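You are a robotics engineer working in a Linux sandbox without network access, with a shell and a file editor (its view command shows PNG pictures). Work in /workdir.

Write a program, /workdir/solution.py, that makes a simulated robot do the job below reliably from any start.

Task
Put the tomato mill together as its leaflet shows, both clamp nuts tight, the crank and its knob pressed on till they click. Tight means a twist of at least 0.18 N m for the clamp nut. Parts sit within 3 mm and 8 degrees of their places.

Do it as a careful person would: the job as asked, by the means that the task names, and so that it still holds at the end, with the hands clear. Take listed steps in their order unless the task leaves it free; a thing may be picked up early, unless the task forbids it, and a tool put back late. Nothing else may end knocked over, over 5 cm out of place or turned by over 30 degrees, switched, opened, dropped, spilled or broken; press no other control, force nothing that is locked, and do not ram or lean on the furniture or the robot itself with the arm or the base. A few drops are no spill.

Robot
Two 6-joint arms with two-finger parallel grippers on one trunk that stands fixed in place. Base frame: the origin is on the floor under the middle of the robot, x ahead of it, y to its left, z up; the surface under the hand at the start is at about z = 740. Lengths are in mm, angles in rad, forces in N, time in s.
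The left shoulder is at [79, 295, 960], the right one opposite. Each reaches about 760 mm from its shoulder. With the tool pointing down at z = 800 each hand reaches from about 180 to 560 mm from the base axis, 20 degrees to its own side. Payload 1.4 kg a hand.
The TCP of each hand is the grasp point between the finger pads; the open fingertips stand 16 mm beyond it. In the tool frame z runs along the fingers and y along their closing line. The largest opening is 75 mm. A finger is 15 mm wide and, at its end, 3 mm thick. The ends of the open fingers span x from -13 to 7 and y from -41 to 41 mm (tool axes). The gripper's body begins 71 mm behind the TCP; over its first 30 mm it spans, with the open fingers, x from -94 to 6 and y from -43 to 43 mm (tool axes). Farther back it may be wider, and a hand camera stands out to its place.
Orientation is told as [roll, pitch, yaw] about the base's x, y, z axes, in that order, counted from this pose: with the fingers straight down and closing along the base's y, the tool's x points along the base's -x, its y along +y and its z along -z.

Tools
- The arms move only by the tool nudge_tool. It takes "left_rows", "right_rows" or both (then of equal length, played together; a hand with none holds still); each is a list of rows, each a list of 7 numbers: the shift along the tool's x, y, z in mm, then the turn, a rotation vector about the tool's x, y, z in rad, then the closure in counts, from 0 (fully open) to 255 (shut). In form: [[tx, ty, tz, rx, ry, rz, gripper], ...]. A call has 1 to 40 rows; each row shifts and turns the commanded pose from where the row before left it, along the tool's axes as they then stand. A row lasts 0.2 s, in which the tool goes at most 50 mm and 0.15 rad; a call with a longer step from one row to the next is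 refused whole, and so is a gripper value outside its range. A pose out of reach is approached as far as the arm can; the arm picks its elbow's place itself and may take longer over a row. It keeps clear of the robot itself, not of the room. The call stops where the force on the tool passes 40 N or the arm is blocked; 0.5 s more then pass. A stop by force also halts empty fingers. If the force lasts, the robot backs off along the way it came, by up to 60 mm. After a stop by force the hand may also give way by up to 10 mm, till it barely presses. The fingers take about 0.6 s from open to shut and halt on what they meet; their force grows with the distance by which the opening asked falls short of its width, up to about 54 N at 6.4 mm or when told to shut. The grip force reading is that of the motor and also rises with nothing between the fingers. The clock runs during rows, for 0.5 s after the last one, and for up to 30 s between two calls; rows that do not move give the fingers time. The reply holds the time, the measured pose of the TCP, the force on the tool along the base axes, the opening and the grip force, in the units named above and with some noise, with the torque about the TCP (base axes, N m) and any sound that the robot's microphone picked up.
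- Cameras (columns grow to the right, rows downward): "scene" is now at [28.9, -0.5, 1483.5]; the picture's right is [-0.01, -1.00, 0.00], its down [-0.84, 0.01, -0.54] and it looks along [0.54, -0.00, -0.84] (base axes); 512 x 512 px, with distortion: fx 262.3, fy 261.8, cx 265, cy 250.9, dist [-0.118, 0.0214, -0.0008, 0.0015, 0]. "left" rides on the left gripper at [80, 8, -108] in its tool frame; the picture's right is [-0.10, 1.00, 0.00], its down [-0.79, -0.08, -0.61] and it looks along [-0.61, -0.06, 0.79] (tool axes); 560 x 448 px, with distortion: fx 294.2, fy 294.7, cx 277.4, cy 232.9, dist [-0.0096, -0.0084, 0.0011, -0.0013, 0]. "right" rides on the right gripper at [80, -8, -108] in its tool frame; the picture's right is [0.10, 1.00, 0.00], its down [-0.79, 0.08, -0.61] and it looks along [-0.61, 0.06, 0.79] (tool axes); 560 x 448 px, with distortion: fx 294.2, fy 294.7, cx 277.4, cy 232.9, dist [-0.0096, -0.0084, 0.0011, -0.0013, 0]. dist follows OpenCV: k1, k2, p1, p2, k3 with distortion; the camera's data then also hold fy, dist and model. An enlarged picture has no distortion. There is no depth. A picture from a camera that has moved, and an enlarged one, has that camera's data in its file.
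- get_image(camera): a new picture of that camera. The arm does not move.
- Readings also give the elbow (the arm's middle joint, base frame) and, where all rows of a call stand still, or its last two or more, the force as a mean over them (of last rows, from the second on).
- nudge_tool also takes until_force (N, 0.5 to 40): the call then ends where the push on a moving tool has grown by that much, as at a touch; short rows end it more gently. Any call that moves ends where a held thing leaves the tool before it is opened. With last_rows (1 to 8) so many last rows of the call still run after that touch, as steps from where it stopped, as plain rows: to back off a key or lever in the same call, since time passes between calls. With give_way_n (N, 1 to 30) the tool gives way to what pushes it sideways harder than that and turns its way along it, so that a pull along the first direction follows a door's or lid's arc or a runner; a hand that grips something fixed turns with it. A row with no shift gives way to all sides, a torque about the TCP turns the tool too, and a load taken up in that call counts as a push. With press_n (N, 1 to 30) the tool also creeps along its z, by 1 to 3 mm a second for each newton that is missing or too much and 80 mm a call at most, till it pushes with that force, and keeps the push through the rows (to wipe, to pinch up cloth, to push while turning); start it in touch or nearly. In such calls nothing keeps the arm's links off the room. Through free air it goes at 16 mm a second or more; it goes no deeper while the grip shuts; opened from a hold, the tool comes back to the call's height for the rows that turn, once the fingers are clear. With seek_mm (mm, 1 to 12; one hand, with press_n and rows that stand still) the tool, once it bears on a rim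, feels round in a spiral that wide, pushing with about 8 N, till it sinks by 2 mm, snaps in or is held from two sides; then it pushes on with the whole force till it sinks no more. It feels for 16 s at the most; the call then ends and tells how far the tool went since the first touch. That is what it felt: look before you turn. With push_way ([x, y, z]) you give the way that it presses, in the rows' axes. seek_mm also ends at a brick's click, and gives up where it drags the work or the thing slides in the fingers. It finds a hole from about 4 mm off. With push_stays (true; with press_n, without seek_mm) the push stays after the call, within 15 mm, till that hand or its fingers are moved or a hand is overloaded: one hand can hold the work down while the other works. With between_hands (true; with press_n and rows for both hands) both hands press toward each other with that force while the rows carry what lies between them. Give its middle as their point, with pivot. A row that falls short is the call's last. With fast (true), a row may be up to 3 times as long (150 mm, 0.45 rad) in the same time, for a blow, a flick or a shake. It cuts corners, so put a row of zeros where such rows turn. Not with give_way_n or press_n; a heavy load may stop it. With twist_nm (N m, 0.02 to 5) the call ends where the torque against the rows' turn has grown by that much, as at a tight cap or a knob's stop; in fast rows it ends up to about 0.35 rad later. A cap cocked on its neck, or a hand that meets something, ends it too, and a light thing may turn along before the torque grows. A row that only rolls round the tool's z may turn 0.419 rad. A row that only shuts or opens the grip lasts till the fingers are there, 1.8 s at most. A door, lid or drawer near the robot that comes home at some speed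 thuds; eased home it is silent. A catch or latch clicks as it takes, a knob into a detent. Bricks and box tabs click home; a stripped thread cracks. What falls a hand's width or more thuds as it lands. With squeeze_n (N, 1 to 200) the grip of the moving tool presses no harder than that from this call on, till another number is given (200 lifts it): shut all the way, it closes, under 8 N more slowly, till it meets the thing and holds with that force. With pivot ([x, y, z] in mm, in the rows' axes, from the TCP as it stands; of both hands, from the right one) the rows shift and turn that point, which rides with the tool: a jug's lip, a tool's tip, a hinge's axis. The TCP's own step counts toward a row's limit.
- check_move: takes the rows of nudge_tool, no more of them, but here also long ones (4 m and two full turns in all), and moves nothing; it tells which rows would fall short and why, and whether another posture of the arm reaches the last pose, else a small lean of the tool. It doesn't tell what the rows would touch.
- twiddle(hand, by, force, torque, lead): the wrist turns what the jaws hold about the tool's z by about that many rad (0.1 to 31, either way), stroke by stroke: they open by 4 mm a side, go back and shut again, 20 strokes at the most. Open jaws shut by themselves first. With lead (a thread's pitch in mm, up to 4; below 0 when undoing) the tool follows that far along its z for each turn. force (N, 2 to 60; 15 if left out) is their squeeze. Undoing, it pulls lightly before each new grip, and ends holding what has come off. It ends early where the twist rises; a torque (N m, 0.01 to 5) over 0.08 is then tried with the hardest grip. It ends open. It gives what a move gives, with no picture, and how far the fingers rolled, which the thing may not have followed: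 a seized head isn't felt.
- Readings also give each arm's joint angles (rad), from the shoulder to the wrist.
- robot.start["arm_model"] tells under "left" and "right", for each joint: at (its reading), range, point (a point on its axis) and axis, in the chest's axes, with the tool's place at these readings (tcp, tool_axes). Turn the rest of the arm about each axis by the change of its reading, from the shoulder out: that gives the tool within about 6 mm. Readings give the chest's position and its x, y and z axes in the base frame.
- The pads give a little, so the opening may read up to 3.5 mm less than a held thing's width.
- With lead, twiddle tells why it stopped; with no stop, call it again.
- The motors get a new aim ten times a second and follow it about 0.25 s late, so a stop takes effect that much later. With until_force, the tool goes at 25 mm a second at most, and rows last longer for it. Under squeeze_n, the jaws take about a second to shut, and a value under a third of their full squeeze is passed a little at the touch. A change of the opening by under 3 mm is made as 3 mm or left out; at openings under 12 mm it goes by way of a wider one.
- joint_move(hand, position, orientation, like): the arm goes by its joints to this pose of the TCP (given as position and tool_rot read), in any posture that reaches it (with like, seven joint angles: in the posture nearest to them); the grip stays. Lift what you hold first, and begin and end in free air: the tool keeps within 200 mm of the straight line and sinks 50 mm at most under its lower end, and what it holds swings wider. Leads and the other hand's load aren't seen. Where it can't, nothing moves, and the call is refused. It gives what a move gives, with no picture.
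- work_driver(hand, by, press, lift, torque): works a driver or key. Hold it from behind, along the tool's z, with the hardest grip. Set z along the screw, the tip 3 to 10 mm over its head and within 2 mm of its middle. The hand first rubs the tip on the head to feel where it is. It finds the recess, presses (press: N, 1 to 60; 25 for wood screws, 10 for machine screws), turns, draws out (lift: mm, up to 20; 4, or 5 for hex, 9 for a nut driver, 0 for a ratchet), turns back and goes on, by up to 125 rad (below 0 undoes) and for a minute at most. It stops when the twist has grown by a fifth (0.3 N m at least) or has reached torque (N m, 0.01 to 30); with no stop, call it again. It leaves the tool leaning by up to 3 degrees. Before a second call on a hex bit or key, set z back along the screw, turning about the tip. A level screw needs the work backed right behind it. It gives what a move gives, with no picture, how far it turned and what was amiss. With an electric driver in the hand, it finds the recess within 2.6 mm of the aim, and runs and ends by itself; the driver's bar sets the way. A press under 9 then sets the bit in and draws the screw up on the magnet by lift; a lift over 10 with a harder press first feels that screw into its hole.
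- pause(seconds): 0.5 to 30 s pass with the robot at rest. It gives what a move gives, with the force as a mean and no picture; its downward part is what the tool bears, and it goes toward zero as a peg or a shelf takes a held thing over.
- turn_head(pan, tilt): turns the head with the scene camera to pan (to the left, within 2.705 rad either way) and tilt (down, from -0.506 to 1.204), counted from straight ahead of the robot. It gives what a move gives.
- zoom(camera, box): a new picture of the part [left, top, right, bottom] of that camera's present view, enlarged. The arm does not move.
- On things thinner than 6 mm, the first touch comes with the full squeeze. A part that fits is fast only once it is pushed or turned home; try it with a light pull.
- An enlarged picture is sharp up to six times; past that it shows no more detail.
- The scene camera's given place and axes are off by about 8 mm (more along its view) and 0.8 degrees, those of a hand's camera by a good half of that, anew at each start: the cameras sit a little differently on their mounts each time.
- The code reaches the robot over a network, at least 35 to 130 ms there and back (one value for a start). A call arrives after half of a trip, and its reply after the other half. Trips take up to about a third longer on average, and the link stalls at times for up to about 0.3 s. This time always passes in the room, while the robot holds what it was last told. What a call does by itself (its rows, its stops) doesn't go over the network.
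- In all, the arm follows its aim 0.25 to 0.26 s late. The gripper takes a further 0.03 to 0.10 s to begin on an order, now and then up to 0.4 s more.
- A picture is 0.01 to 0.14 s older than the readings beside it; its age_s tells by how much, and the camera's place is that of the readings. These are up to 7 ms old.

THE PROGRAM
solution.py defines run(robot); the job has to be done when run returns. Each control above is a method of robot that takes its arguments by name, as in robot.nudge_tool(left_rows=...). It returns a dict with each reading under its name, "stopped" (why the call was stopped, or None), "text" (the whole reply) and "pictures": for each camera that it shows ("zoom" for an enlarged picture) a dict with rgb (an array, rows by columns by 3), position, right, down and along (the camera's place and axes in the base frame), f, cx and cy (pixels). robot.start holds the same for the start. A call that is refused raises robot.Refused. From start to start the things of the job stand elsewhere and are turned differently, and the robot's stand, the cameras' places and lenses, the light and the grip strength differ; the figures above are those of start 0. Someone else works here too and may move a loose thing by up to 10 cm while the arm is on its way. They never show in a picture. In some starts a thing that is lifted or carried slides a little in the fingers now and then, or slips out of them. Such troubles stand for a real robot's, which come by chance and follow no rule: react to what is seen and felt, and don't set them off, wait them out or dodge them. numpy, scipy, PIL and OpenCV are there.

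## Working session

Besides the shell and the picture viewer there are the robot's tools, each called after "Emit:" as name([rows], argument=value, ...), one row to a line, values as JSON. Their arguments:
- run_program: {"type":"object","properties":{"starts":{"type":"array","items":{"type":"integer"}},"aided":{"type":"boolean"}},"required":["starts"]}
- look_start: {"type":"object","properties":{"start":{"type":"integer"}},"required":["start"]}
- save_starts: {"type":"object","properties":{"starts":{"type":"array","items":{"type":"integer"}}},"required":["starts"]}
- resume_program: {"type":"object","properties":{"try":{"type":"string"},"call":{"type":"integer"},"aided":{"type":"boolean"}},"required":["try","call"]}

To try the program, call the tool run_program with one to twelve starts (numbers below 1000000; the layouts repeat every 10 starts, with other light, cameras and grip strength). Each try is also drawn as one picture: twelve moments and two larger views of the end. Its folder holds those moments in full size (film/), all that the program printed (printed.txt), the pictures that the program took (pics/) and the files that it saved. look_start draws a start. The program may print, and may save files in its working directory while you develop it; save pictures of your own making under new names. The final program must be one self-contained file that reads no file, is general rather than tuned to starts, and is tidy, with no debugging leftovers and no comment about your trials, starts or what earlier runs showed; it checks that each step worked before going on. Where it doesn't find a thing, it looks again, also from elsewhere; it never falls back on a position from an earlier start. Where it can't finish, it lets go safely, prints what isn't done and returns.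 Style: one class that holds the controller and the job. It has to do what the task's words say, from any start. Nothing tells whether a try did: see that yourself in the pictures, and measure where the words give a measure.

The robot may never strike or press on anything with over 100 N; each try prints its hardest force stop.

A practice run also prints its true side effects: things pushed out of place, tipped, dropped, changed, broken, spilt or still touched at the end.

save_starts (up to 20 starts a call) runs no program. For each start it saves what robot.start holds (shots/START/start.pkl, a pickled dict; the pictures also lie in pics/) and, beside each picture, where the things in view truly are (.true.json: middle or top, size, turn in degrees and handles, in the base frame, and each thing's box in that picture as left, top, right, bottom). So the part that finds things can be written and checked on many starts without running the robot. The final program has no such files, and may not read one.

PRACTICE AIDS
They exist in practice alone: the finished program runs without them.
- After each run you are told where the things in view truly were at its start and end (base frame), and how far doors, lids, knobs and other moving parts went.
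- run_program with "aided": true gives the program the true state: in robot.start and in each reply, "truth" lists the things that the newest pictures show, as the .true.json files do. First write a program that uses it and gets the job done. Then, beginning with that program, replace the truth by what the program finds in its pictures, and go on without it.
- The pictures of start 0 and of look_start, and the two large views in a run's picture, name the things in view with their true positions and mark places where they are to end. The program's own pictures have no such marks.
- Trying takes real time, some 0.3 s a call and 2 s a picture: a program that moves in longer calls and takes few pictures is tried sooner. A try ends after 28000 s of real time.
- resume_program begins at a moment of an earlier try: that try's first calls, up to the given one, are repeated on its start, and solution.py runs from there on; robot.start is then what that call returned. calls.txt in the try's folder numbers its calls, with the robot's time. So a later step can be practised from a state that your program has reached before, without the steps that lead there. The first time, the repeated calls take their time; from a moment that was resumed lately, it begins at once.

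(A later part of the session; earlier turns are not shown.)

```bash
cd /workdir && cat src/m_robot.py src/n_seeing.py
```

```text
# ---------------------------------------------------------------- the robot and its job

WORK_PLACE = upright((400, 0, TABLE), -90 * DEG)    # here each hand reaches one stud from straight above
SEARCH_AREA = (225, 720, -470, 380)
FREE_LAG = np.r_[[2.0] * 3, [0.5 * DEG] * 3]        # how far friction alone keeps the tool from its aim
STIFFNESS = np.array([80e3, 80e3, 80e3, 10e3, 10e3, 10e3])      # of the joints, in N mm to the rad
STROKE = 109 * DEG      # how far the wrist turns to either side
ATTEMPTS = 6            # for each step
NUT_TWIST = 0.28        # N m, well over the 0.18 that count as tight


class MillAssembler:
    """The controller of both arms, and the job.  A step that has failed raises RuntimeError."""

    def __init__(self, robot):
        self.robot = robot
        self.reading = robot.start
        self.head = SimpleNamespace(errors=np.zeros(6), first_view=None, lens=None, bare=None)
        self.sightings = []
        # A thing's pose and origin (where it was picked up) are in the world, its hold is in the tool's frame,
        # and its seat and in_bowl (where it has been put) are in the bowl's frame.
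        self.things = {name: SimpleNamespace(name=name, kind=name.split()[0], part=KINDS[name.split()[0]], pose=None,
                                             origin=None, hold=None, seat=None, in_bowl=None,
                                             turned=0.0, clicked=False, done=False)
                       for name in ("bowl", "disc", "paddle", "bar", "bush", "nut 1", "nut 2", "crank", "knob")}
        self.bowl, *self.parts = self.things.values()
        self.work_place = WORK_PLACE
        self.blocks = np.zeros((0, 4))
        chest = pose_of(self.reading["chest position"], nearest_rotation(np.array(self.reading["chest axes"]).T))
        self.arms = []
        for name, side in zip(HANDS, (1, -1)):
            arm = SimpleNamespace(name=name, side=side, errors=np.zeros(len(ARM_SPREAD)), closure=0, held=None,
                                  parked=False, chain=make_chain(self.reading["arm_model"][name], chest))
            arm.aim = self.read_pose(arm)
            arm.mount = arm.given_mount = inverse(arm.aim) @ camera_pose(self.reading["pictures"][name])
            self.arms.append(arm)

    # ------------------------------------------------------------ readings

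    def read(self, arm, what):
        return np.array(self.reading[f"{arm.name}_{what}"], float)

    def read_pose(self, arm):
        roll, pitch, yaw = self.read(arm, "tool_rot")
        axes = rotation([0, 0, yaw]) @ rotation([0, pitch, 0]) @ rotation([roll, 0, 0]) @ FINGERS_DOWN
        return pose_of(self.read(arm, "position"), axes)

    def angles(self, arm, read_pose=None):
        """The joint angles, taken from the pose as read, which is steadier than their own readings."""
        rough = self.read(arm, "joint angles")[JOINTS]
        fine = solve_joints(arm.chain, self.read_pose(arm) if read_pose is None else read_pose, rough)
        return rough if fine is None else fine

    def tool(self, arm, read_pose=None):
        """Where the tool truly is."""
        return true_forward(arm.chain, arm.errors, self.angles(arm, read_pose))[0]

    def width(self, arm):
        return float(self.read(arm, "gripper_width"))

    def grips(self, arm, thing):
        return abs(self.width(arm) - thing.part.width + 1) < 4

    # ------------------------------------------------------------ moving

    def posture(self, arm, tool):
        angles = solve_joints(arm.chain, tool, errors=arm.errors)
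        if angles is None or (angles < arm.chain.limits[:, 0]).any() or (angles > arm.chain.limits[:, 1]).any():
            raise RuntimeError(f"the {arm.name} hand can't reach {tool[:3, 3].round()}")
        return angles

    def pushing(self, arm, tool, force):
        """The posture to aim at so that the tool, held up at this pose, pushes with this force."""
        posture = self.posture(arm, tool)
        return posture + np.asarray(force) @ forward(arm.chain, posture)[1][:3] / STIFFNESS

    def send(self, arm, postures, **options):
        """Aims the joints at these postures, one a row.  Gives False if a twist that was asked for ends it."""
        arm.parked, aims = False, [arm.aim]
        for posture in postures:
            step = step_between(aims[-1], forward(arm.chain, posture)[0])
            count = int(max(np.linalg.norm(step[:3]) / 48, np.linalg.norm(step[3:]) / (0.43 if options.get("fast") else 0.145))) + 1
            aims += [displaced(aims[-1], step * (k + 1) / count) for k in range(count)]
        steps = [inverse(start) @ end for start, end in zip(aims, aims[1:])]
        rows = [np.r_[step[:3, 3], rotation_vector(step[:3, :3])].round(6).tolist() + [arm.closure] for step in steps]
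        for first in range(0, len(rows), 40):
            self.reading = self.robot.nudge_tool(**{f"{arm.name}_rows": rows[first:first + 40]}, **options)
            stop = self.reading["stopped"]
            arm.aim = self.read_pose(arm) if stop else aims[min(first + 40, len(rows))]
            if stop and "twist_nm" in options and "torque" in stop:
                return False
            if stop:
                raise RuntimeError(f"the {arm.name} hand was {stop}")
        return True

    def set_fingers(self, arm, width, **options):
        arm.closure = int(round(255 * np.clip(1 - width / 75, 0, 1)))
        self.reading = self.robot.nudge_tool(**{f"{arm.name}_rows": [[0] * 6 + [arm.closure]]}, **options)

    def nudge(self, arm, steps, **options):
        """Displaces the aim by each of these steps in turn, all counted from where it is now."""
        aim = self.tool(arm, arm.aim)
        return self.send(arm, [self.posture(arm, displaced(aim, np.asarray(step, float))) for step in steps], **options)

    def glide(self, arm, goal, pace=12.0, gain=1.0):
        """Moves the aim in a straight line by as much as the tool is off the goal."""
        step = gain * step_between(self.tool(arm), goal)
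        count = int(max(np.linalg.norm(step[:3]), 150 * np.linalg.norm(step[3:])) / pace) + 1
        self.nudge(arm, [step * (k + 1) / count for k in range(count)])

    def lift(self, arm, height):
        self.glide(arm, drawn_in(arm, raised(self.tool(arm), height)), 8)

    def twist(self, arm, angle, **options):
        """Turns the tool about the upright through its grasp point."""
        turns = np.linspace(0, angle, int(abs(angle) / (0.28 if options.get("fast") else 0.14)) + 2)[1:]
        return self.nudge(arm, [(0, 0, 0, 0, 0, turn) for turn in turns], **options)

    def lag(self, arm):
        """The step from the tool to its aim."""
        return step_between(self.tool(arm), self.tool(arm, arm.aim))

    def ease_off(self, arm):
        """Takes the aim back to the tool, so that the arm pushes on nothing."""
        self.send(arm, joint_route(arm.chain, [self.angles(arm, arm.aim), self.angles(arm)], 12))

    def trim_aim(self, arm):
        """Corrects the reckoning of the aim: in free air, it is never far from the tool."""
        read = self.read_pose(arm)
        arm.aim = displaced(read, np.clip(step_between(read, arm.aim), -FREE_LAG, FREE_LAG))

    def settle(self, arm, goal, within=1.0, tries=4):
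        """Works off what the joints' friction has left of the way to the goal."""
        for _ in range(tries):
            miss = step_between(self.tool(arm), goal)
            if np.linalg.norm(miss[:3]) < within:
                break
            self.glide(arm, goal, gain=min(0.9, 4 / np.linalg.norm(miss[:3])))

    def obstacles(self, *without):
        """Cylinders round all that stands on the table, but for these things."""
        return np.vstack([self.blocks, [(0, 0, 1, 0)]] + [
            bulk_at(thing.part, thing.pose) for thing in self.things.values()
            if thing.pose is not None and thing.hold is None and all(thing is not other for other in without)])

    def travel(self, arm, goal):
        """Takes the hand to the goal through free air, over whatever stands in the way."""
        start = self.tool(arm, arm.aim)
        spheres, obstacles = hand_spheres(self.width(arm)), self.obstacles()
        if arm.held:
            spheres = np.vstack([spheres, part_spheres(arm.held.part, arm.held.hold)])
        wanted = min(22.0, *(clearance([start, goal], spheres, obstacles) - 2))
        for height in (0, 850, 890, 930, 970, 1010):
            over = [drawn_in(arm, raised(end, height - end[2, 3])) for end in (start, goal) if end[2, 3] < height]
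            route = joint_route(arm.chain, [self.posture(arm, pose) for pose in [start, *over, goal]])
            tools = [true_forward(arm.chain, arm.errors, posture)[0] for posture in route]
            if clearance(tools, spheres, obstacles).min() >= wanted:
                break
        before = route[-2] if len(route) > 1 else self.angles(arm, arm.aim)
        route[-1:] = [before + share * (route[-1] - before) for share in (0.65, 0.92, 1.0)]
        self.send(arm, route)
        self.trim_aim(arm)

    def park(self, arm):
        """Takes the hand aside, out of the other's way and out of the head's view."""
        if not arm.parked:
            self.travel(arm, pose_of((250, 450 * arm.side, 1000), tool_axes(30 * DEG * arm.side)))
            arm.parked = True

    def other(self, arm):
        return self.arms[arm is self.arms[0]]

    # ------------------------------------------------------------ seeing

    def picture(self, camera, box=None):
        if box is None:
            return self.robot.get_image(camera=camera)["pictures"][camera]
        return self.robot.zoom(camera=camera, box=box)["pictures"]["zoom"]

    def look(self, arm, box=None):
        """A view from a hand's camera; it also tells the tool's pose and the fingers that are in the way."""
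        picture = self.picture(arm.name, box)
        angles = self.angles(arm, camera_pose(picture) @ inverse(arm.given_mount))
        tool = true_forward(arm.chain, arm.errors, angles)[0]
        view = make_view(picture, tool @ arm.mount)
        view.angles, view.tool, view.fingers = angles, tool, [fingers(self.width(arm), tool)]
        if arm.held:
            arm.held.pose = tool @ arm.held.hold
        return view

    def close_up(self, arm, points):
        """An enlarged view of these points from a hand's camera."""
        return self.look(arm, box_around(lens_at(arm.lens, self.tool(arm) @ arm.mount), points, arm.lens.clear.shape))

    def covers(self, view, thing):
        """All that may hide some of the thing in this view."""
        return view.fingers + [(other.part.form, other.pose) for other in self.things.values()
                               if other is not thing and other.pose is not None]

    def head_view(self, points):
        """An enlarged view of these points from the head."""
        lens = lens_at(self.head.lens, displaced(self.head.lens.pose, self.head.errors))
        view = make_view(self.picture("scene", box_around(lens, points, self.head.lens.clear.shape)), lens.pose)
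        view.fingers = [fingers(self.width(arm), self.tool(arm)) for arm in self.arms]
        return view

    def overview(self):
        """The whole table as the head sees it, put together from enlargements."""
        for arm in self.arms:
            self.park(arm)
        return mosaic([self.head_view([(x + dx, y + dy, TABLE) for dx in (-150, 150) for dy in (-165, 165)])
                       for x in (350, 620) for y in (290, 0, -290)])

    def identify(self, view, area):
        """Gives poses to those of the missing things that the view shows within the area."""
        found = [(score, name, pose) for name in sorted({thing.kind for thing in self.missing()})
                 for height in ((TABLE + BAR_REST, TABLE) if name == "bar" else (TABLE,))
                 for score, pose in find(view, name, area, height) if score > KINDS[name].plain]
        for _, name, pose in sorted(found, key=lambda entry: -entry[0]):
            taken = any(np.linalg.norm(thing.pose[:2, 3] - pose[:2, 3]) < 23
                        for thing in self.things.values() if thing.pose is not None and thing.in_bowl is None)
            waiting = [thing for thing in self.missing() if thing.kind == name]
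            if waiting and not taken:
                waiting[0].pose = pose

    def missing(self):
        return [thing for thing in self.things.values() if thing.pose is None]

    def survey(self):
        """Finds the bowl and all loose parts anew.  One that isn't seen has no pose afterwards."""
        view = self.overview()
        if self.head.first_view is None:
            self.head.first_view = view
        self.head.bare = cv2.distanceTransform(table_grain(view)[1].astype(np.uint8), cv2.DIST_L2, 3)
        for thing in self.things.values():
            if thing.in_bowl is None:
                thing.pose = None
        self.identify(view, SEARCH_AREA)
        if self.bowl.pose is None:
            raise RuntimeError("the bowl isn't to be seen")
        self.place_bowl(with_handle_left(view, self.bowl.pose))
        bar = self.things["bar"]
        if bar.pose is not None and bar.origin is None:
            self.blocks = np.c_[apply(bar.pose, [(-50, 0, 0), (50, 0, 0)])[:, :2], [(21, TABLE + BAR_REST)] * 2]

    def search_table(self):
        """Looks over the table with the hands' cameras for the parts that the head doesn't see."""
        for x, y, yaw in ((440, 190, -65), (310, 200, -90), (430, 280, -5), (290, 400, -70)):
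            for arm in self.arms:
                if self.missing():
                    self.park(self.other(arm))
                    self.set_fingers(arm, 75)
                    axes = tool_axes(yaw * arm.side * DEG)
                    self.travel(arm, drawn_in(arm, pose_of((x, y * arm.side, 940), axes)))
                    u, v, _ = (x, y * arm.side, 0) - 170 * axes[:, 0]
                    view = self.close_up(arm, ring(130, TABLE)[:, :3] + (u, v, 0))
                    self.identify(view, (u - 135, u + 135, v - 135, v + 135))

    def search_seat(self, thing):
        """Looks whether a part that was on its way into the mill is in its seat, or has caught above it."""
        seat, part = self.bowl.pose @ thing.seat, thing.part
        arm = self.arms[int(seat[1, 3] < 0)]
        self.park(self.other(arm))
        self.set_fingers(arm, 75)
        self.travel(arm, drawn_in(arm, pose_of((*seat[:2, 3], TABLE + 200), tool_axes(-60 * DEG * arm.side, 10 * DEG))))
        view = self.look(arm)
        self.track_mill(view)
        pose, score = max((best_match(view, part.form, raised(self.bowl.pose @ thing.seat, height), 3,
                                      turns_within(part, 12), self.covers(view, thing))
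                           for height in np.arange(0, part.entry + 1, 2)), key=lambda match: match[1])
        if score > 0.8 * part.plain:
            self.note_in_bowl(thing, pose)

    def place_bowl(self, pose):
        """Notes where the bowl stands, and with it all that is fitted to it."""
        self.bowl.pose = pose
        for thing in self.things.values():
            if thing.in_bowl is not None:
                thing.pose = pose @ thing.in_bowl

    def learn(self, arm, view, reaches=(8,)):
        """Refines the arm's model from where a view of its camera shows the table's grain."""
        head, play, sighting = self.head, np.zeros(6), None
        for reach in reaches:
            head.first_view.pose = displaced(head.lens.pose, head.errors)
            view.pose = displaced(view.tool, play) @ arm.mount
            pairs = grain_matches(table_grain(view, view.fingers), table_grain(head.first_view), reach)
            if len(pairs):
                sighting = SimpleNamespace(
                    hand=HANDS.index(arm.name), angles=view.angles, play=play, lens=lens_at(view, None),
                    pixels=project(view, pairs[:, 0]), head_pixels=project(head.first_view, pairs[:, 1]))
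                adjust(head, self.arms, self.sightings + [sighting])
                play = sighting.play
            view.tool = true_forward(arm.chain, arm.errors, view.angles)[0]
            view.pose, view.fingers = view.tool @ arm.mount, [fingers(self.width(arm), view.tool)]
        if sighting:
            self.sightings.append(sighting)
        return sighting is not None

    def calibrate(self, arm):
        """Learns where the hand and its camera truly are, by looking at the table from several poses."""
        self.park(self.other(arm))
        views = []
        for x, y, z, yaw, tilt in ((330, 230, 940, -20, 0), (330, 130, 940, -100, 5), (380, 70, 935, -40, 0),
                                   (360, 60, 940, 30, 5), (380, 130, 945, -45, 30), (480, 180, 945, -35, 15)):
            self.travel(arm, pose_of((x, y * arm.side, z), tool_axes(yaw * arm.side * DEG, tilt * DEG)))
            views.append(self.look(arm))
        arm.lens = views[0]
        arm.mount = true_mount(views, arm.given_mount, self.width(arm))
        learnt = 0
        for view in views:
            view.tool = true_forward(arm.chain, arm.errors, view.angles)[0]
            view.fingers = [fingers(self.width(arm), view.tool)]
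            learnt += self.learn(arm, view, (50, 6))
        if learnt < 4:
            raise RuntimeError(f"the {arm.name} hand's camera doesn't make out the table")

    def spot(self, view, thing, reach, turn=0.0):
        """Where a thing stands, within reach (mm) and turn (degrees) of where it is expected, and how well it shows."""
        part, covers = thing.part, self.covers(view, thing)
        pose, _ = best_match(view, part.form, thing.pose, reach, turns_within(part, turn), covers)
        return refine(view, part.form, pose, [2, 2, 0, 0, 0, 2 * DEG * bool(part.period)], covers)

    def line_up(self, view, things, point, reach, turn=0.0, rise=0.0, within=np.inf):
        """Fits several things as one, or only what they have within a distance of a point.

        The fit's `change` takes their expected poses to the seen ones.
        """
        rows = np.vstack([np.hstack(outline(thing.part.form, thing.pose, view.pose[:3, 3], self.covers(view, thing)))
                          for thing in things]) - np.r_[point, 0, 0, 0]
        form = shape([rows[np.linalg.norm(rows[:, :3], axis=1) < within]])
        pose, _ = best_match(view, form, pose_of(point), reach, np.arange(-turn, turn + 0.5) * DEG)
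        fit = refine(view, form, pose, [2, 2, rise, 0, 0, 2 * DEG * bool(turn)])
        fit.change = fit.pose @ pose_of(-point)
        return fit

    def mill(self):
        return [self.bowl] + [thing for thing in self.things.values() if thing.in_bowl is not None]

    def track_mill(self, view, reach=10.0, turn=5):
        """Corrects where the bowl stands, by all that a wide view shows of the mill."""
        self.place_bowl(raised(self.bowl.pose, TABLE - self.bowl.pose[2, 3]))
        fit = self.line_up(view, self.mill(), self.bowl.pose[:3, 3], reach, turn, 1.0)
        if fit.share < 0.3:
            raise RuntimeError("the bowl isn't where it was")
        self.place_bowl(fit.change @ self.bowl.pose)

    def check_hold(self, arm, view):
        """Measures how the held part sits in the fingers.  Tells if it shows there."""
        thing, part = arm.held, arm.held.part
        local = SimpleNamespace(**{**vars(view), "pose": arm.mount})
        covers = [fingers(self.width(arm), np.eye(4))]
        pose, _ = max((best_match(local, part.form, raised(thing.hold, z), 4, turns_within(part, 0), covers)
                       for z in (0, -2, 2, 4, 6)), key=lambda match: match[1])
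        fit = refine(local, part.form, pose, [2, 1, 2, 0.7 * DEG, 2 * DEG, 3 * DEG * bool(part.period)], covers)
        if fit.share > 0.35:
            thing.hold, thing.pose = fit.pose, view.tool @ fit.pose
        return fit.share > 0.35
```

```bash
cd /workdir && cat src/o_handling.py src/p_fitting.py
```

```text
    # ------------------------------------------------------------ choosing grasps

    def grasps(self, arm, thing, pose, tilt, rise, obstacles):
        """A part's grasps all round, at this pose and with this tilt of the tool, and their costs."""
        yaws = yaw_of(pose) + np.arange(0, 360, 180 if thing.kind == "bar" else 10) * DEG
        tools = np.array([grasp_at(thing.part, pose[:3, 3], yaw, tilt * DEG) for yaw in yaws])
        return tools, grasp_costs(arm, tools, rise, hand_spheres(thing.part.width + GAPE), obstacles)

    def plan_carry(self, thing, start, goals, arms, fitting, obstacles=None):
        """The easiest way to take a part from a pose to one of the goals in one grip, or None."""
        if obstacles is None:
            obstacles = self.obstacles(thing)
        rise = thing.part.entry + 38 if fitting else 25
        at_goal = bulk_at(self.bowl.part, self.work_place) if fitting else obstacles
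        best = None
        for arm in arms:
            for tilt in range(0, (thing.part.tilt if fitting else 45) + 1, 5):
                if best and 0.4 * tilt > best.cost:
                    break
                picks, pick_costs = self.grasps(arm, thing, start, tilt, thing.part.height - thing.part.grip + 15, obstacles)
                for goal in goals if np.isfinite(pick_costs).any() else ():
                    puts, put_costs = self.grasps(arm, thing, goal, tilt, rise, at_goal)
                    i, j = [(pick_costs + put_costs).argmin()] * 2 if thing.part.keyed else (pick_costs.argmin(), put_costs.argmin())
                    cost = pick_costs[i] + put_costs[j] + 0.4 * tilt
                    if cost < (best.cost if best else np.inf):
                        best = SimpleNamespace(arm=arm, cost=cost, pick=picks[i], goal=puts[j] @ inverse(picks[i]) @ start)
        return best

    def plan_detour(self, thing, goals, arms, keep_free):
        """A carry to a free spot of the table from which the part can later be fitted."""
        obstacles = np.vstack([self.obstacles(thing), keep_free])
        later = np.vstack([self.obstacles(thing, self.bowl), bulk_at(self.bowl.part, self.work_place)])
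        spots = []
        for x in range(260, 521, 20):
            for y in range(-380, 381, 20):
                for turn in (0, -40, 40) if thing.part.keyed else (0,):
                    pose = upright((x, y, TABLE), yaw_of(thing.pose) + turn * DEG)
                    bulk = bulk_at(thing.part, pose)
                    gap = level_gap(bulk, obstacles)
                    if gap > 25 and (sample(self.head.bare, (bulk[:, :2] - MAP_CORNER)[:, ::-1]) > bulk[:, 2] + 8).all():
                        stretch = min(np.linalg.norm(pose[:2, 3] - arm.chain.points[0, :2]) for arm in arms)
                        way = np.linalg.norm(pose[:2, 3] - thing.pose[:2, 3])
                        spots.append((0.2 * way + max(stretch - 370, 0) + 2 * max(65 - gap, 0), pose))
        plans = []
        for rank, pose in sorted(spots, key=lambda spot: spot[0])[:150]:
            onward = self.plan_carry(thing, pose, goals, arms, True, later)
            plan = onward and self.plan_carry(thing, thing.pose, [pose], self.arms, False)
            if plan:
                plans.append((plan.cost + onward.cost + 0.1 * rank, plan))
            if len(plans) == 6:
                break
        if not plans:
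            raise RuntimeError(f"there is no way to bring the {thing.kind} within reach")
        return min(plans, key=lambda entry: entry[0])[1]

    # ------------------------------------------------------------ picking up and putting down

    def grip(self, thing, plan):
        """Takes hold of a part where it stands."""
        arm, part, expected = plan.arm, thing.part, thing.pose
        self.park(self.other(arm))
        self.set_fingers(arm, part.width + GAPE)
        self.travel(arm, drawn_in(arm, raised(plan.pick, part.height - part.grip + 40)))
        view = self.look(arm)
        self.learn(arm, view)
        fit = self.spot(view, thing, 14, 6)
        if fit.share < 0.35:
            raise RuntimeError(f"the {thing.kind} isn't where it was")
        thing.pose = fit.pose
        grasp = thing.pose @ inverse(expected) @ plan.pick
        self.glide(arm, raised(grasp, part.height - part.grip + 6))
        self.glide(arm, raised(grasp, 1.5), 8)
        self.settle(arm, grasp)
        self.set_fingers(arm, 0)
        if not self.grips(arm, thing):
            raise RuntimeError(f"the fingers missed the {thing.kind}")
        thing.hold = inverse(self.tool(arm)) @ thing.pose
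        thing.hold[1, 3] = 0
        arm.held = thing

    def pick(self, thing, plan):
        self.grip(thing, plan)
        thing.origin = thing.pose
        self.lift(plan.arm, 25)

    def put_down(self, arm, goal):
        thing = arm.held
        self.travel(arm, raised(goal @ inverse(thing.hold), 22))
        self.check_hold(arm, self.close_up(arm, self.extent(thing, self.tool(arm) @ thing.hold)))
        tool = goal @ inverse(thing.hold)
        self.glide(arm, raised(tool, 3), 8)
        self.glide(arm, raised(tool, -3), 3)
        self.let_go(arm)
        thing.pose = upright(np.r_[thing.pose[:2, 3], goal[2, 3]], yaw_of(thing.pose))

    def let_go(self, arm):
        """Eases off, opens the fingers and draws them up clear of the part."""
        thing, tool = arm.held, self.tool(arm)
        self.ease_off(arm)
        self.set_fingers(arm, thing.part.width + 14)
        thing.pose, thing.hold, arm.held = tool @ thing.hold, None, None
        self.glide(arm, raised(tool, thing.part.height - thing.part.grip + 15))

    def free_hand(self, arm):
        """Leaves the hand empty and clear after a step that has failed."""
        thing = arm.held
        if thing and self.width(arm) < 4:
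            thing.pose = thing.hold = thing.in_bowl = arm.held = None
        if arm.held and thing.in_bowl is not None:
            self.let_go(arm)
        elif arm.held:
            self.ease_off(arm)
            self.lift(arm, 50)
            self.put_down(arm, thing.origin)
        elif not arm.parked:
            self.ease_off(arm)
            self.set_fingers(arm, min(self.width(arm) + 18, 50), squeeze_n=200)
            self.lift(arm, 45)

    @staticmethod
    def extent(thing, pose):
        """Points that frame a part with a little to spare."""
        return apply(pose, np.vstack([ring(radius + 5, z, count=8)[:, :3] + (x, y, 0)
                                      for x, y, radius, top in thing.part.bulk for z in (-4, top + 3)]))

    # ------------------------------------------------------------ bringing the bowl within reach

    def bowl_track(self):
        """The poses through which the bowl slides to the work place."""
        step = step_between(self.bowl.pose, WORK_PLACE)
        count = int(max(np.linalg.norm(step[:3]) / 7, abs(step[5]) / 0.05)) + 2
        return np.array([displaced(self.bowl.pose, step * share) for share in np.linspace(0, 1, count)])

    def plan_pull(self):
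        """The arm, its grasp of a tab and the part of the bowl's track that bring the bowl farthest."""
        track, spheres, obstacles, options = self.bowl_track(), hand_spheres(50), self.obstacles(*self.mill()), []
        for arm in self.arms:
            for side in (-1, 1):
                for tilt in range(10, 46, 5):
                    grasp = tab_grasp(side, tilt * DEG)
                    costs = grasp_costs(arm, track @ grasp, 45, spheres, obstacles)
                    count = np.isinf(np.r_[costs, np.inf]).argmax()
                    options.append((count, -costs[:count].max(initial=0) - 0.2 * tilt, arm, grasp))
        count, _, arm, grasp = max(options, key=lambda option: option[:2])
        if count < 2:
            raise RuntimeError("neither hand can pull the bowl nearer")
        return arm, grasp, track[1:count]

    def pull_bowl(self):
        """Takes the bowl by a tab and slides it to the work place, or as far that way as one hand can."""
        arm, grasp, track = self.plan_pull()
        self.park(self.other(arm))
        self.set_fingers(arm, 50)
        self.travel(arm, raised(self.bowl.pose @ grasp, 45))
        self.track_mill(self.look(arm))
        self.glide(arm, self.bowl.pose @ grasp)
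        self.settle(arm, self.bowl.pose @ grasp, 1.2)
        self.set_fingers(arm, 0)
        if not self.grips(arm, self.bowl):
            raise RuntimeError("the fingers missed the bowl's tab")
        self.send(arm, [self.posture(arm, tool) for tool in raised(track @ grasp, 8)])
        self.send(arm, [self.posture(arm, raised(self.tool(arm), TABLE + grasp[2, 3] - self.tool(arm)[2, 3]))] * 2)
        pose = self.tool(arm) @ inverse(grasp)
        self.place_bowl(upright(np.r_[pose[:2, 3], TABLE], yaw_of(pose)))
        self.set_fingers(arm, 50)
        self.lift(arm, 50)
        self.track_mill(self.look(arm), 25, 12)

    # ------------------------------------------------------------ setting a part into the mill

    def over_seat(self, thing, height=0.0):
        """The tool's pose that has the held part this high above its seat."""
        return raised(self.bowl.pose @ thing.seat, height) @ inverse(thing.hold)

    def height(self, arm):
        return (self.tool(arm) @ arm.held.hold - self.bowl.pose @ arm.held.seat)[2, 3]

    def seat_view(self, arm):
        """A close view of the held part together with its seat."""
        thing = arm.held
        around = apply(self.bowl.pose @ thing.seat, ring(20, 0)[:, :3])
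        return self.close_up(arm, np.vstack([self.extent(thing, self.tool(arm) @ thing.hold), around]))

    def hover(self, arm):
        """Brings the held part over its seat, and measures both in one picture."""
        thing, part = arm.held, arm.held.part
        self.travel(arm, self.over_seat(thing, part.entry + 38))
        wide = self.look(arm)
        if thing.kind == "bar":     # it hides both studs from the hand, so the head tells how the bowl is turned
            self.track_mill(self.head_view(self.extent(self.bowl, self.bowl.pose)))
        self.track_mill(wide, turn=0 if thing.kind == "bar" else 5)
        view = self.seat_view(arm)
        if not self.check_hold(arm, view):
            raise RuntimeError(f"the {thing.kind} doesn't sit in the fingers as it should")
        mouth = apply(self.bowl.pose @ thing.seat, UP * part.entry)
        into_bowl, guide = inverse(self.bowl.pose), self.things[part.guide]
        if part.peg:
            fit = self.line_up(view, [self.things[part.peg]], mouth, 3, within=16)
            if fit.share > 0.45:
                thing.seat = into_bowl @ fit.change @ self.bowl.pose @ thing.seat
        if guide is not self.bowl:
            fit = self.line_up(view, [guide], mouth, 3)
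            if fit.share > 0.35:
                guide.in_bowl = into_bowl @ fit.change @ guide.pose
                self.place_bowl(self.bowl.pose)

    def take_aim(self, arm):
        """Corrects where the seat lies under the part, by what still shows beside it."""
        thing = arm.held
        view = self.look(arm) if thing.part.guide == "bowl" else self.seat_view(arm)
        fit = self.line_up(view, [self.things[thing.part.guide]], (self.bowl.pose @ thing.seat)[:3, 3], 4)
        if fit.share > 0.3:
            self.place_bowl(fit.change @ self.bowl.pose)

    def sink(self, arm):
        """Lowers the part in small steps, keeping it over its seat, until it bears on something."""
        thing, part = arm.held, arm.held.part
        for _ in range(30):
            height, pressure = self.height(arm), -self.lag(arm)[2]
            if pressure > 7 or height < -6:
                return
            if thing.kind == "bush" and height < 17:
                thing.seat[:2, 3] = self.things["bar"].in_bowl[:2, 3]
            miss = step_between(self.tool(arm) @ thing.hold, self.bowl.pose @ thing.seat)
            free = height > part.entry - 0.5 or thing.kind == "bar" and height > 17
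            step = np.clip(miss, -3 * FREE_LAG, 3 * FREE_LAG) * (0.6 if free else 0.4) * (1, 1, 0, 0.4, 0.4, 1)
            if height > part.entry - 3 or free and height < 22:
                step[2] = -2 if np.linalg.norm(miss[:2]) < 0.9 or not free else -0.6
            else:
                step[2] = -min(5, 9 - pressure)
            self.nudge(arm, [step])

    def stir(self, arm):
        """Leans the part lightly on what it has caught on and pushes it round a spiral.  Tells if it has dropped."""
        thing, caught = arm.held, self.height(arm)
        base, turn = self.over_seat(thing, caught), (0.8 if thing.kind == "bar" else 4) * DEG
        for laps in (0, 2, 4) if caught > thing.part.loose + 3 else (0,):
            self.send(arm, [self.pushing(arm, displaced(base, np.r_[0, 0, 0, 0, 0, force * turn * np.sin(1.5 * angle)]),
                                         (force * np.cos(angle), force * np.sin(angle), -3))
                            for angle in (laps * 8 + np.arange(16)) * 45 * DEG for force in [0.4 + 0.04 * angle]]
                      + [self.pushing(arm, base, (0, 0, -3))])
            if self.height(arm) < caught - 2:
                break
        dropped = self.height(arm) < caught - 2
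        self.send(arm, [self.posture(arm, self.over_seat(thing, self.height(arm) - 3))])
        return dropped

    def lower(self, arm):
        """Works the held part down as far as it slides by itself.  Tells if that is far enough."""
        thing = arm.held
        for _ in range(5):
            self.sink(arm)
            if self.height(arm) > thing.part.loose + 1.5 and self.stir(arm):
                continue
            if self.height(arm) < thing.part.loose + 3:
                return self.height(arm) > -6
            self.send(arm, [self.posture(arm, self.over_seat(thing, self.height(arm) + rise)) for rise in (4, 9)])
            self.take_aim(arm)
        return False

    def set_in(self, arm):
        """Brings the held part onto its seat; where it catches, draws it out and measures anew."""
        thing = arm.held
        for _ in range(2):
            self.hover(arm)
            self.glide(arm, self.over_seat(thing, thing.part.entry + 11))
            self.glide(arm, self.over_seat(thing, thing.part.entry + 4), 6)
            self.take_aim(arm)
            if self.lower(arm):
                return
            self.glide(arm, self.over_seat(thing, thing.part.entry + 20), 6)
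        raise RuntimeError(f"the {thing.kind} won't go down to its seat")

    def note_in_bowl(self, thing, pose):
        thing.in_bowl = inverse(self.bowl.pose) @ pose
        self.place_bowl(self.bowl.pose)

    def inspect(self, arm, thing):
        """Makes sure that a part which has been let go shows in its seat."""
        self.note_in_bowl(thing, upright((self.bowl.pose @ thing.seat)[:3, 3], yaw_of(thing.pose)))
        self.lift(arm, 15)
        view = self.look(arm)
        self.track_mill(view)
        fit = self.spot(view, thing, 6, 9)
        if fit.share < 0.3 or np.linalg.norm(fit.pose[:2, 3] - thing.pose[:2, 3]) > (8 if thing.kind == "knob" else 3.5):
            thing.pose = thing.in_bowl = None
            raise RuntimeError(f"the {thing.kind} doesn't show in its seat")
        self.note_in_bowl(thing, fit.pose)

    # ------------------------------------------------------------ the clamp nuts

    def steady_bowl(self, arm):
        """Holds the bowl by the tab on this arm's side."""
        grasp = self.bowl.pose @ tab_grasp(-arm.side, 35 * DEG)
        self.set_fingers(arm, 50)
        self.travel(arm, grasp @ pose_of((0, 0, -45)))
        self.glide(arm, grasp)
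        self.settle(arm, grasp)
        self.set_fingers(arm, 0, squeeze_n=25)
        if not self.grips(arm, self.bowl):
            raise RuntimeError("the fingers missed the bowl's tab")

    def release_bowl(self, arm):
        self.ease_off(arm)
        self.set_fingers(arm, 50, squeeze_n=200)
        self.glide(arm, self.tool(arm) @ pose_of((0, 0, -45)))

    def roll(self, arm):
        """How far the tool is turned from facing straight out from the shoulder."""
        tool = self.tool(arm)
        away = tool[:3, 3] - arm.chain.points[0]
        return wrapped(yaw_of(tool) + np.pi - np.arctan2(away[1], away[0]))

    def screw_down(self, arm, nut):
        """Turns the gripped nut down its stud, stroke by stroke, until two strokes in a row end at the full twist."""
        self.nudge(arm, [(0, 0, -3 - self.lag(arm)[2], 0, 0, 0)])
        self.steady_bowl(self.other(arm))
        stops = 0
        for _ in range(20):
            before = self.roll(arm)
            stops = 0 if self.twist(arm, -STROKE - before, twist_nm=NUT_TWIST, fast=3 < nut.turned < 28) else stops + 1
            nut.turned += before - self.roll(arm)
            gap = max(nut.part.loose - PITCH * nut.turned / (2 * np.pi), 0)
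            self.ease_off(arm)
            if stops >= 2 and gap < 1.5:
                self.release_bowl(self.other(arm))
                return
            self.set_fingers(arm, 42)
            back = STROKE - self.roll(arm)
            self.twist(arm, min(back, 45 * DEG) if stops else back, fast=True)
            self.trim_aim(arm)
            place = apply(self.bowl.pose @ nut.seat, UP * (gap + 1.5))
            self.settle(arm, grasp_at(nut.part, place, yaw_of(self.tool(arm)) + np.pi, 0), 1.5, 2)
            self.set_fingers(arm, 0)
            if not self.grips(arm, nut):
                raise RuntimeError("the fingers missed the nut")
        raise RuntimeError("the nut doesn't come tight")

    # ------------------------------------------------------------ the push fits

    def press_home(self, arm, thing):
        """Pushes straight down, harder and harder, until the part clicks."""
        start, trim, heard = self.tool(arm), np.zeros(3), False
        way = -UP - 0.08 * self.bowl.pose[:3, :2] @ thing.seat[:2, 3] / CRANK_ARM     # to between the bowl's legs
        for force in (6, 10, 13, 16, 19, 22, 25, 28, 28):
            self.send(arm, [self.pushing(arm, pose_of(self.tool(arm)[:3, 3], start[:3, :3]), force * way + trim)] * 3)
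            if heard:
                break
            heard = any(word in str(self.reading.get("heard")) for word in ("snap", "click"))
            thing.clicked |= heard
            trim += 0.3 * (force * way + self.read(arm, "mean force"))
        self.ease_off(arm)
        if not thing.clicked:
            raise RuntimeError(f"the {thing.kind} doesn't click home")
```

```bash
cd /workdir && cat src/q_job.py src/z_dev.py exp/quick.py exp/full.py exp/r.py tools/ed.py tools/t
```

```text
    # ------------------------------------------------------------ the job

    def get_ready(self):
        self.reading = self.robot.turn_head(pan=0.0, tilt=1.05)
        picture = self.picture("scene")
        self.head.lens = make_view(picture, camera_pose(picture))
        self.survey()
        for arm in self.arms:
            self.calibrate(arm)
        self.survey()
        self.search_table()

    def seats(self, thing):
        """The poses that will do for a part in the mill, and the hands that may fit it."""
        height, paddle, crank = thing.part.seat, self.things["paddle"].in_bowl, self.things["crank"].in_bowl
        seats, arms = [upright((0, 0, height))], self.arms
        if thing.kind == "nut":
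            twin = self.things["nut 2" if thing.name == "nut 1" else "nut 1"]
            if twin.in_bowl is not None:
                on_left = twin.in_bowl[0, 3] > 0
            else:
                on_left = thing.pose[1, 3] > (0 if twin.pose is None else twin.pose[1, 3])
            seats, arms = [upright((-STUD if on_left else STUD, 0, height))], [arms[not on_left]]
        elif thing.kind == "knob":
            place = (0, -CRANK_ARM) if crank is None else apply(crank, (CRANK_ARM, 0, 0))[:2]
            seats = [upright((*place, height))]
        elif thing.kind == "crank":
            skewed = 0 if paddle is None else wrapped(yaw_of(paddle) + 90 * DEG, 60 * DEG)
            seats = [upright((0, 0, height), skewed - 90 * DEG)]
        elif thing.part.keyed:
            seats = [upright((0, 0, height), (turn + 90 * (thing.kind == "paddle")) * DEG) for turn in (0, 180)]
        return [self.work_place @ seat for seat in seats], arms

    def make_room(self):
        """Sets aside a part that lies in the bowl's way, or out of the fingers' reach beside it.  Tells if any did."""
        self.work_place, track = WORK_PLACE, self.bowl_track()
        lane = np.vstack([[(*pose[:2, 3], 100, 0) for pose in track], (*WORK_PLACE[:2, 3], 115, 0),
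                          bulk_at(self.bowl.part, WORK_PLACE) + (0, 0, 20, 0)])
        with_handle = np.vstack([lane] + [(*apply(pose, (0, 150, 0))[:2], 45, 0) for pose in track])
        loose = [thing for thing in self.parts if thing.pose is not None and thing.in_bowl is None]
        for thing in sorted(loose, key=lambda thing: thing.pose[0, 3]):
            swept = with_handle if thing.kind == "paddle" else lane
            if level_gap(bulk_at(thing.part, thing.pose), swept) < 5:
                plan = self.plan_detour(thing, *self.seats(thing), swept)
                self.pick(thing, plan)
                self.put_down(plan.arm, plan.goal)
                return True
        return False

    def bring_bowl(self):
        """Sees to it that the bowl stands near enough to the work place."""
        looked = True
        for _ in range(20):
            miss = step_between(self.bowl.pose, WORK_PLACE)
            if np.linalg.norm(miss[:2]) < 22 and abs(miss[5]) < 9 * DEG:
                self.work_place = self.bowl.pose
                return
            if self.make_room():
                looked = False
            elif looked:
                self.pull_bowl()
            else:
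                self.survey()
                looked = True
        raise RuntimeError("the bowl won't come to the work place")

    def fetch(self, thing):
        """Takes a part in a grip in which it can be fitted, setting it down on the way if need be.  Gives the arm."""
        for _ in range(3):
            goals, arms = self.seats(thing)
            plan = self.plan_carry(thing, thing.pose, goals, arms, True)
            if plan:
                self.pick(thing, plan)
                thing.seat = inverse(self.work_place) @ plan.goal
                return plan.arm
            plan = self.plan_detour(thing, goals, arms, np.zeros((0, 4)))
            self.pick(thing, plan)
            self.put_down(plan.arm, plan.goal)
        raise RuntimeError(f"there is no grip in which to fit the {thing.kind}")

    def take_up_again(self, thing):
        """Grips a part that was left half fitted, and sees that it is down on its seat.  Gives the arm."""
        plan = self.plan_carry(thing, thing.pose, [thing.pose], self.arms, True, bulk_at(self.bowl.part, self.bowl.pose))
        if not plan:
            raise RuntimeError(f"the {thing.kind} is out of reach")
        self.grip(thing, plan)
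        thing.seat = upright(thing.seat[:3, 3], yaw_of(thing.seat if thing.kind == "bar" else inverse(self.bowl.pose) @ thing.pose))
        if not thing.turned and not self.lower(plan.arm):
            thing.in_bowl = None
            raise RuntimeError(f"the {thing.kind} won't go down to its seat")
        return plan.arm

    def fit(self, thing):
        """One step of the leaflet."""
        if thing.pose is None and thing.seat is not None:
            self.search_seat(thing)
        if thing.pose is None:
            self.search_table()
        if thing.pose is None:
            raise RuntimeError(f"the {thing.kind} isn't to be found")
        self.bring_bowl()
        if thing.in_bowl is None:
            arm = self.fetch(thing)
            self.set_in(arm)
            self.note_in_bowl(thing, self.tool(arm) @ thing.hold)
        else:
            arm = self.take_up_again(thing)
        if thing.kind == "nut":
            self.screw_down(arm, thing)
        elif thing.part.loose:
            self.press_home(arm, thing)
        self.let_go(arm)
        self.inspect(arm, thing)
        thing.done = True

    def recover(self):
        """Empties both hands and takes them out of the way."""
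        for arm in sorted(self.arms, key=lambda arm: arm.held is None):
            self.free_hand(arm)
        for arm in self.arms:
            self.park(arm)

    def persist(self, step, *arguments):
        """Carries out a step; where it fails, clears the hands, looks afresh and tries again.  Tells if it worked."""
        for attempt in range(ATTEMPTS):
            try:
                if attempt:
                    self.recover()
                    self.survey()
                step(*arguments)
                return True
            except (RuntimeError, self.robot.Refused) as trouble:
                print(f"Trouble: {trouble}.")
        return False

    def assemble(self):
        if self.persist(self.get_ready):
            for thing in self.parts:
                if not self.persist(self.fit, thing):
                    break
        self.persist(self.recover)
        undone = [thing.name for thing in self.parts if not thing.done]
        print(f"Not fitted: {', '.join(undone)}." if undone else "The tomato mill is assembled.")


def run(robot):
    MillAssembler(robot).assemble()

import pickle, time, sys
np.set_printoptions(precision=2, suppress=True, linewidth=220)
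class Recorder:
    def __init__(s, robot):
        s.r=robot; s.start=robot.start; s.Refused=robot.Refused; s.f=open('rec.pkl','wb'); s.n=0; s.put('start',{},robot.start)
    def put(s,name,kw,rep):
        rep=dict(rep); rep['pictures']={k:dict(v,rgb=cv2.imencode('.png',np.asarray(v['rgb']),[cv2.IMWRITE_PNG_COMPRESSION,1])[1]) for k,v in rep.get('pictures',{}).items()}
        pickle.dump((name,kw,rep),s.f); s.f.flush()
    def __getattr__(s,name):
        def call(**kw):
            rep=getattr(s.r,name)(**kw); s.n+=1; s.put(name,kw,rep); s.last=rep; return rep
        return call
class NoFn(pickle.Pickler):
    def reducer_override(s,o): return (int,()) if getattr(o,'__name__','')=='<lambda>' else NotImplemented
D6=np.array([1,1,1,57.3,57.3,57.3])
def fmt(v,p=1): return '['+' '.join('%.*f'%(p,x) for x in np.ravel(v))+']'
def ps(T): return 'None' if T is None else fmt(T[:3,3])+' y%.1f l%.1f'%(yaw_of(T)/DEG,lean_of(T)/DEG)
_print=print
def print(*a,**k):
    if 'file' not in k: Dev.me.log('TROUBLE' if 'Trouble' in a[0] else 'SAYS',*a); a=[str(x)[:90] for x in a]
    _print(*a,**k)
class Dev(MillAssembler):
    def __init__(s,robot):
        s.attach(robot); super().__init__(s.robot)
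    def attach(s,robot):
        s.robot=Recorder(robot); Dev.lf=open('log.txt','w'); Dev.ff=open('fits.pkl','wb'); Dev.me=s; Dev.t0=time.time()
    def log(s,*a):
        print('%d t%.0f r%.0f'%(s.robot.n,s.reading['time_s'],time.time()-Dev.t0),*a,file=Dev.lf,flush=True)
    def dump(s,tag):
        for v in [s.head.first_view,s.head.lens]+[getattr(a,'lens',None) for a in s.arms]:
            if v is not None: v.cache={}
        for t in s.things.values(): t.part=None
        v=s.head.first_view; keep=v.rgb; v.rgb=keep.astype(np.float16)
        f=open(f'state_{tag}.pkl','wb'); NoFn(f).dump({k:v for k,v in vars(s).items() if k not in('robot',)}); f.close(); s.log('STATE',tag,'call',s.robot.n); v.rgb=keep
        for t in s.things.values(): t.part=KINDS[t.kind]
    @classmethod
    def load(c,robot,run,tag):
        s=c.__new__(c); s.attach(robot); vars(s).update(pickle.load(open(f'/workdir/runs/{run}/state_{tag}.pkl','rb')))
        for t in s.things.values(): t.part=KINDS[t.kind]
        s.head.first_view.rgb=s.head.first_view.rgb.astype(np.float32); return s
    def truth(s,*names):
        T=s.robot.get_image(camera='scene').get('truth',[])
        s.log('TRUTH',*['%s %s y%d t%d z%s;'%(t['name'].split()[-1],fmt(t['centre'][:2],0),t['yaw'],t['tilt'],fmt(t['foot_top_z'],0)) for t in T if t['name'].split()[-1] in (names or KINDS)])
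    def state(s,arm,tag=''):
        T=s.tool(arm); A=s.tool(arm,arm.aim); r=s.reading
        extra={k:v for k,v in r.items() if not k.startswith(('left','right','chest','head')) and k not in('text','time_s','pictures','truth','arm_model') and v}
        s.log(' ',tag,arm.name[0],ps(T@pose_of(axes=FINGERS_DOWN)),'lag',fmt(step_between(T,A)*D6),'F',fmt(s.read(arm,'ft_force')),'M',fmt(s.read(arm,'moment'),2),'Fm',fmt(r.get(arm.name+'_mean force',[])),'w',s.width(arm),extra or '')
    def send(s,arm,postures,**o):
        try: return super().send(arm,postures,**o)
        finally: s.state(arm,'mv%d'%len(postures))
    def set_fingers(s,arm,w,**o):
        super().set_fingers(arm,w,**o); s.state(arm,'grip')
    def look(s,arm,box=None):
        v=super().look(arm,box); v.call=s.robot.n; return v
    def survey(s,*a,**k):
        super().survey(*a,**k); s.log('SURVEY',*[f'{t.name} {ps(t.pose)};' for t in s.things.values()])
    def learn(s,arm,view,*a):
        r=super().learn(arm,view,*a); x=s.sightings[-1] if r else None
        s.log('  learn',r and (len(x.pixels),round(x.miss,2),fmt(x.play*D6,2))); return r
    def pick(s,thing,plan):
        s.log('PICK',thing.name,plan.arm.name,ps(thing.pose),'tool',ps(plan.pick@pose_of(axes=FINGERS_DOWN)),'goal',ps(plan.goal),'cost %.1f'%plan.cost); return super().pick(thing,plan)
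    def take_aim(s,arm):
        b=s.bowl.pose; super().take_aim(arm); s.log('  AIM change',fmt((s.bowl.pose-b)[:2,3],2),'height %.1f'%s.height(arm))
    def miss(s,arm):
        t=arm.held; return 'miss '+fmt(step_between(s.tool(arm)@t.hold,s.bowl.pose@t.seat)*D6)
    def sink(s,arm):
        super().sink(arm); s.log('  SUNK',arm.held.name,'height %.1f'%s.height(arm),s.miss(arm))
    def stir(s,arm):
        n=s.robot.n; r=super().stir(arm); s.log('  STIR',s.robot.n-n-1,r,'height %.1f'%s.height(arm)); return r
    def inspect(s,arm,t):
        super().inspect(arm,t)
        s.log('IN BOWL',t.name,ps(t.in_bowl),'seat',ps(t.seat),'turned %.1f'%t.turned)
    def head_view(s,p):
        v=super().head_view(p); v.call=s.robot.n; v.tool=None; return v
    def pull_bowl(s):
        s.log('PULL from',ps(s.bowl.pose)); super().pull_bowl(); s.log('PULL to',ps(s.bowl.pose))
    def recover(s):
        s.truth(); s.dump('rec%d'%s.robot.n); super().recover()
    def fit(s,t):
        super().fit(t); s.truth('bowl',t.kind); s.dump(t.name.replace(' ',''))
    def check_hold(s,arm,view,*a,**k):
        h=arm.held.hold; r=super().check_hold(arm,view,*a,**k); s.log('  hold change',fmt(step_between(h,arm.held.hold)*D6,2)); return r
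_refine=refine
def refine(view,form,pose,spread,covers=(),slack=1.0):
    r=_refine(view,form,pose,spread,covers,slack)
    name=next((k for k,p in KINDS.items() if p.form is form),None) or sys._getframe(2).f_code.co_name
    if hasattr(view,'call') and sys._getframe(1).f_code.co_name!='true_mount':
        px=project(view,outline(form,r.pose,view.pose[:3,3],covers)[0])
        pickle.dump(dict(call=view.call,name=name,px=px,pose=r.pose,cam=view.pose,share=r.share,by=sys._getframe(1).f_code.co_name,tool=view.tool,things={t.name:t.pose for t in Dev.me.things.values()}),Dev.ff); Dev.ff.flush()
        Dev.me.log('  fit',name,ps(r.pose),'share %.2f n%d'%(r.share,r.count))
    return r
class Quick(Dev):
    def screw_down(s,arm,nut):
        nut.turned=max(nut.turned,0.1); s.twist(arm,-1.0); nut.seat=raised(nut.seat,6)
def run(robot):
    import traceback
    m=Quick(robot)
    try: m.assemble()
    except Exception: m.log(traceback.format_exc()); print('EXC',traceback.format_exc()[-90:])
    m.truth(); m.dump('end')
def run(robot):
    import traceback
    m=Dev(robot)
    try: m.assemble()
    except Exception: m.log(traceback.format_exc()); print('EXC',traceback.format_exc()[-150:])
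    m.truth(); m.dump('end')
def run(robot):
    import traceback
    m=Dev.load(robot,'023_start33','bar')
    try:
        m.parts=list(m.things.values())[1:]
        for t in m.things.values(): t.origin=None; t.clicked=False
        p=m.picture('scene'); m.head.lens=make_view(p,m.head.given)
        t=m.things['bush']; arm=m.fetch(t); m.set_in(arm)
        for off in ((2,0),(0,2),(-2,0),(0,-2),(3,3)):
            m.glide(arm,m.over_seat(t,16),6); m.take_aim(arm); m.place_bowl(shifted(m.bowl.pose,np.r_[off,0])); m.settle(arm,m.over_seat(t,14)); m.log('SAYS',off,m.lower(arm))
        m.truth('bowl','bush','bar','paddle')
        m.glide(arm,m.over_seat(t,20),6); m.let_go(arm); t.pose=None
        m.recover(); m.survey(); m.fit(t)
        m.things['knob'].pose=None; m.things['crank'].pose=None; m.things['nut 1'].pose=None; m.search_table(); m.log('SAYS',*[f'{t.name} {ps(t.pose)};' for t in m.things.values()])
    except Exception: m.log(traceback.format_exc()); print('EXC')
def sub(f,a,b,n=1):
    f='/workdir/src/'+f if '/' not in f else f
    s=open(f).read(); assert s.count(a)>=1,(f,a); open(f,'w').write(s.replace(a,b) if n==0 else s.replace(a,b,n))
def between(f,a,b,new):
    f='/workdir/src/'+f if '/' not in f else f
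    s=open(f).read(); i=s.index(a); j=s.index(b,i) if b else len(s); open(f,'w').write(s[:i]+new+s[j:])
#!/usr/bin/env python3
# tools/t RUN : very compact summary
import sys,glob,re
for d in sorted(glob.glob(f'/workdir/runs/{sys.argv[1]}*')):
    o=[]
    for l in open(d+'/log.txt'):
        w=l.split()
        if len(w)<4: continue
        if w[3]=='PICK': o.append('| %s %s%s'%(w[0],w[4],re.search(r' (l)eft| (r)ight',l).group(0)[1].upper()))
        elif w[3]=='SUNK': o.append('%.0f'%float(re.search(r'height (\S+)',l).group(1)))
        elif w[3]=='STIR': o.append('s'+w[4]+('+' if w[5]=='True' else '-'))
        elif w[3]=='PULL' and w[4]=='from': o.append('| %s PULL'%w[0])
        elif w[3]=='IN': o.append('ok'+(' %s'%w[-1] if float(w[-1])>1 else ''))
        elif w[3]=='TROUBLE': o.append('!!%s %s!!'%(w[0],'SLIP' if 'left the tool' in l else ' '.join(w[5:])[:50]))
        elif 'torque grew' in l: o.append('T')
        elif "'heard'" in l and 'left the tool' not in l: o.append(re.search(r"'heard': '([^']*)",l).group(1))
        elif w[3]=='STATE' and w[4]=='end': o.append('END %s %s'%(w[1],w[2]))
    print(d.split('/')[-1],' '.join(o))
```

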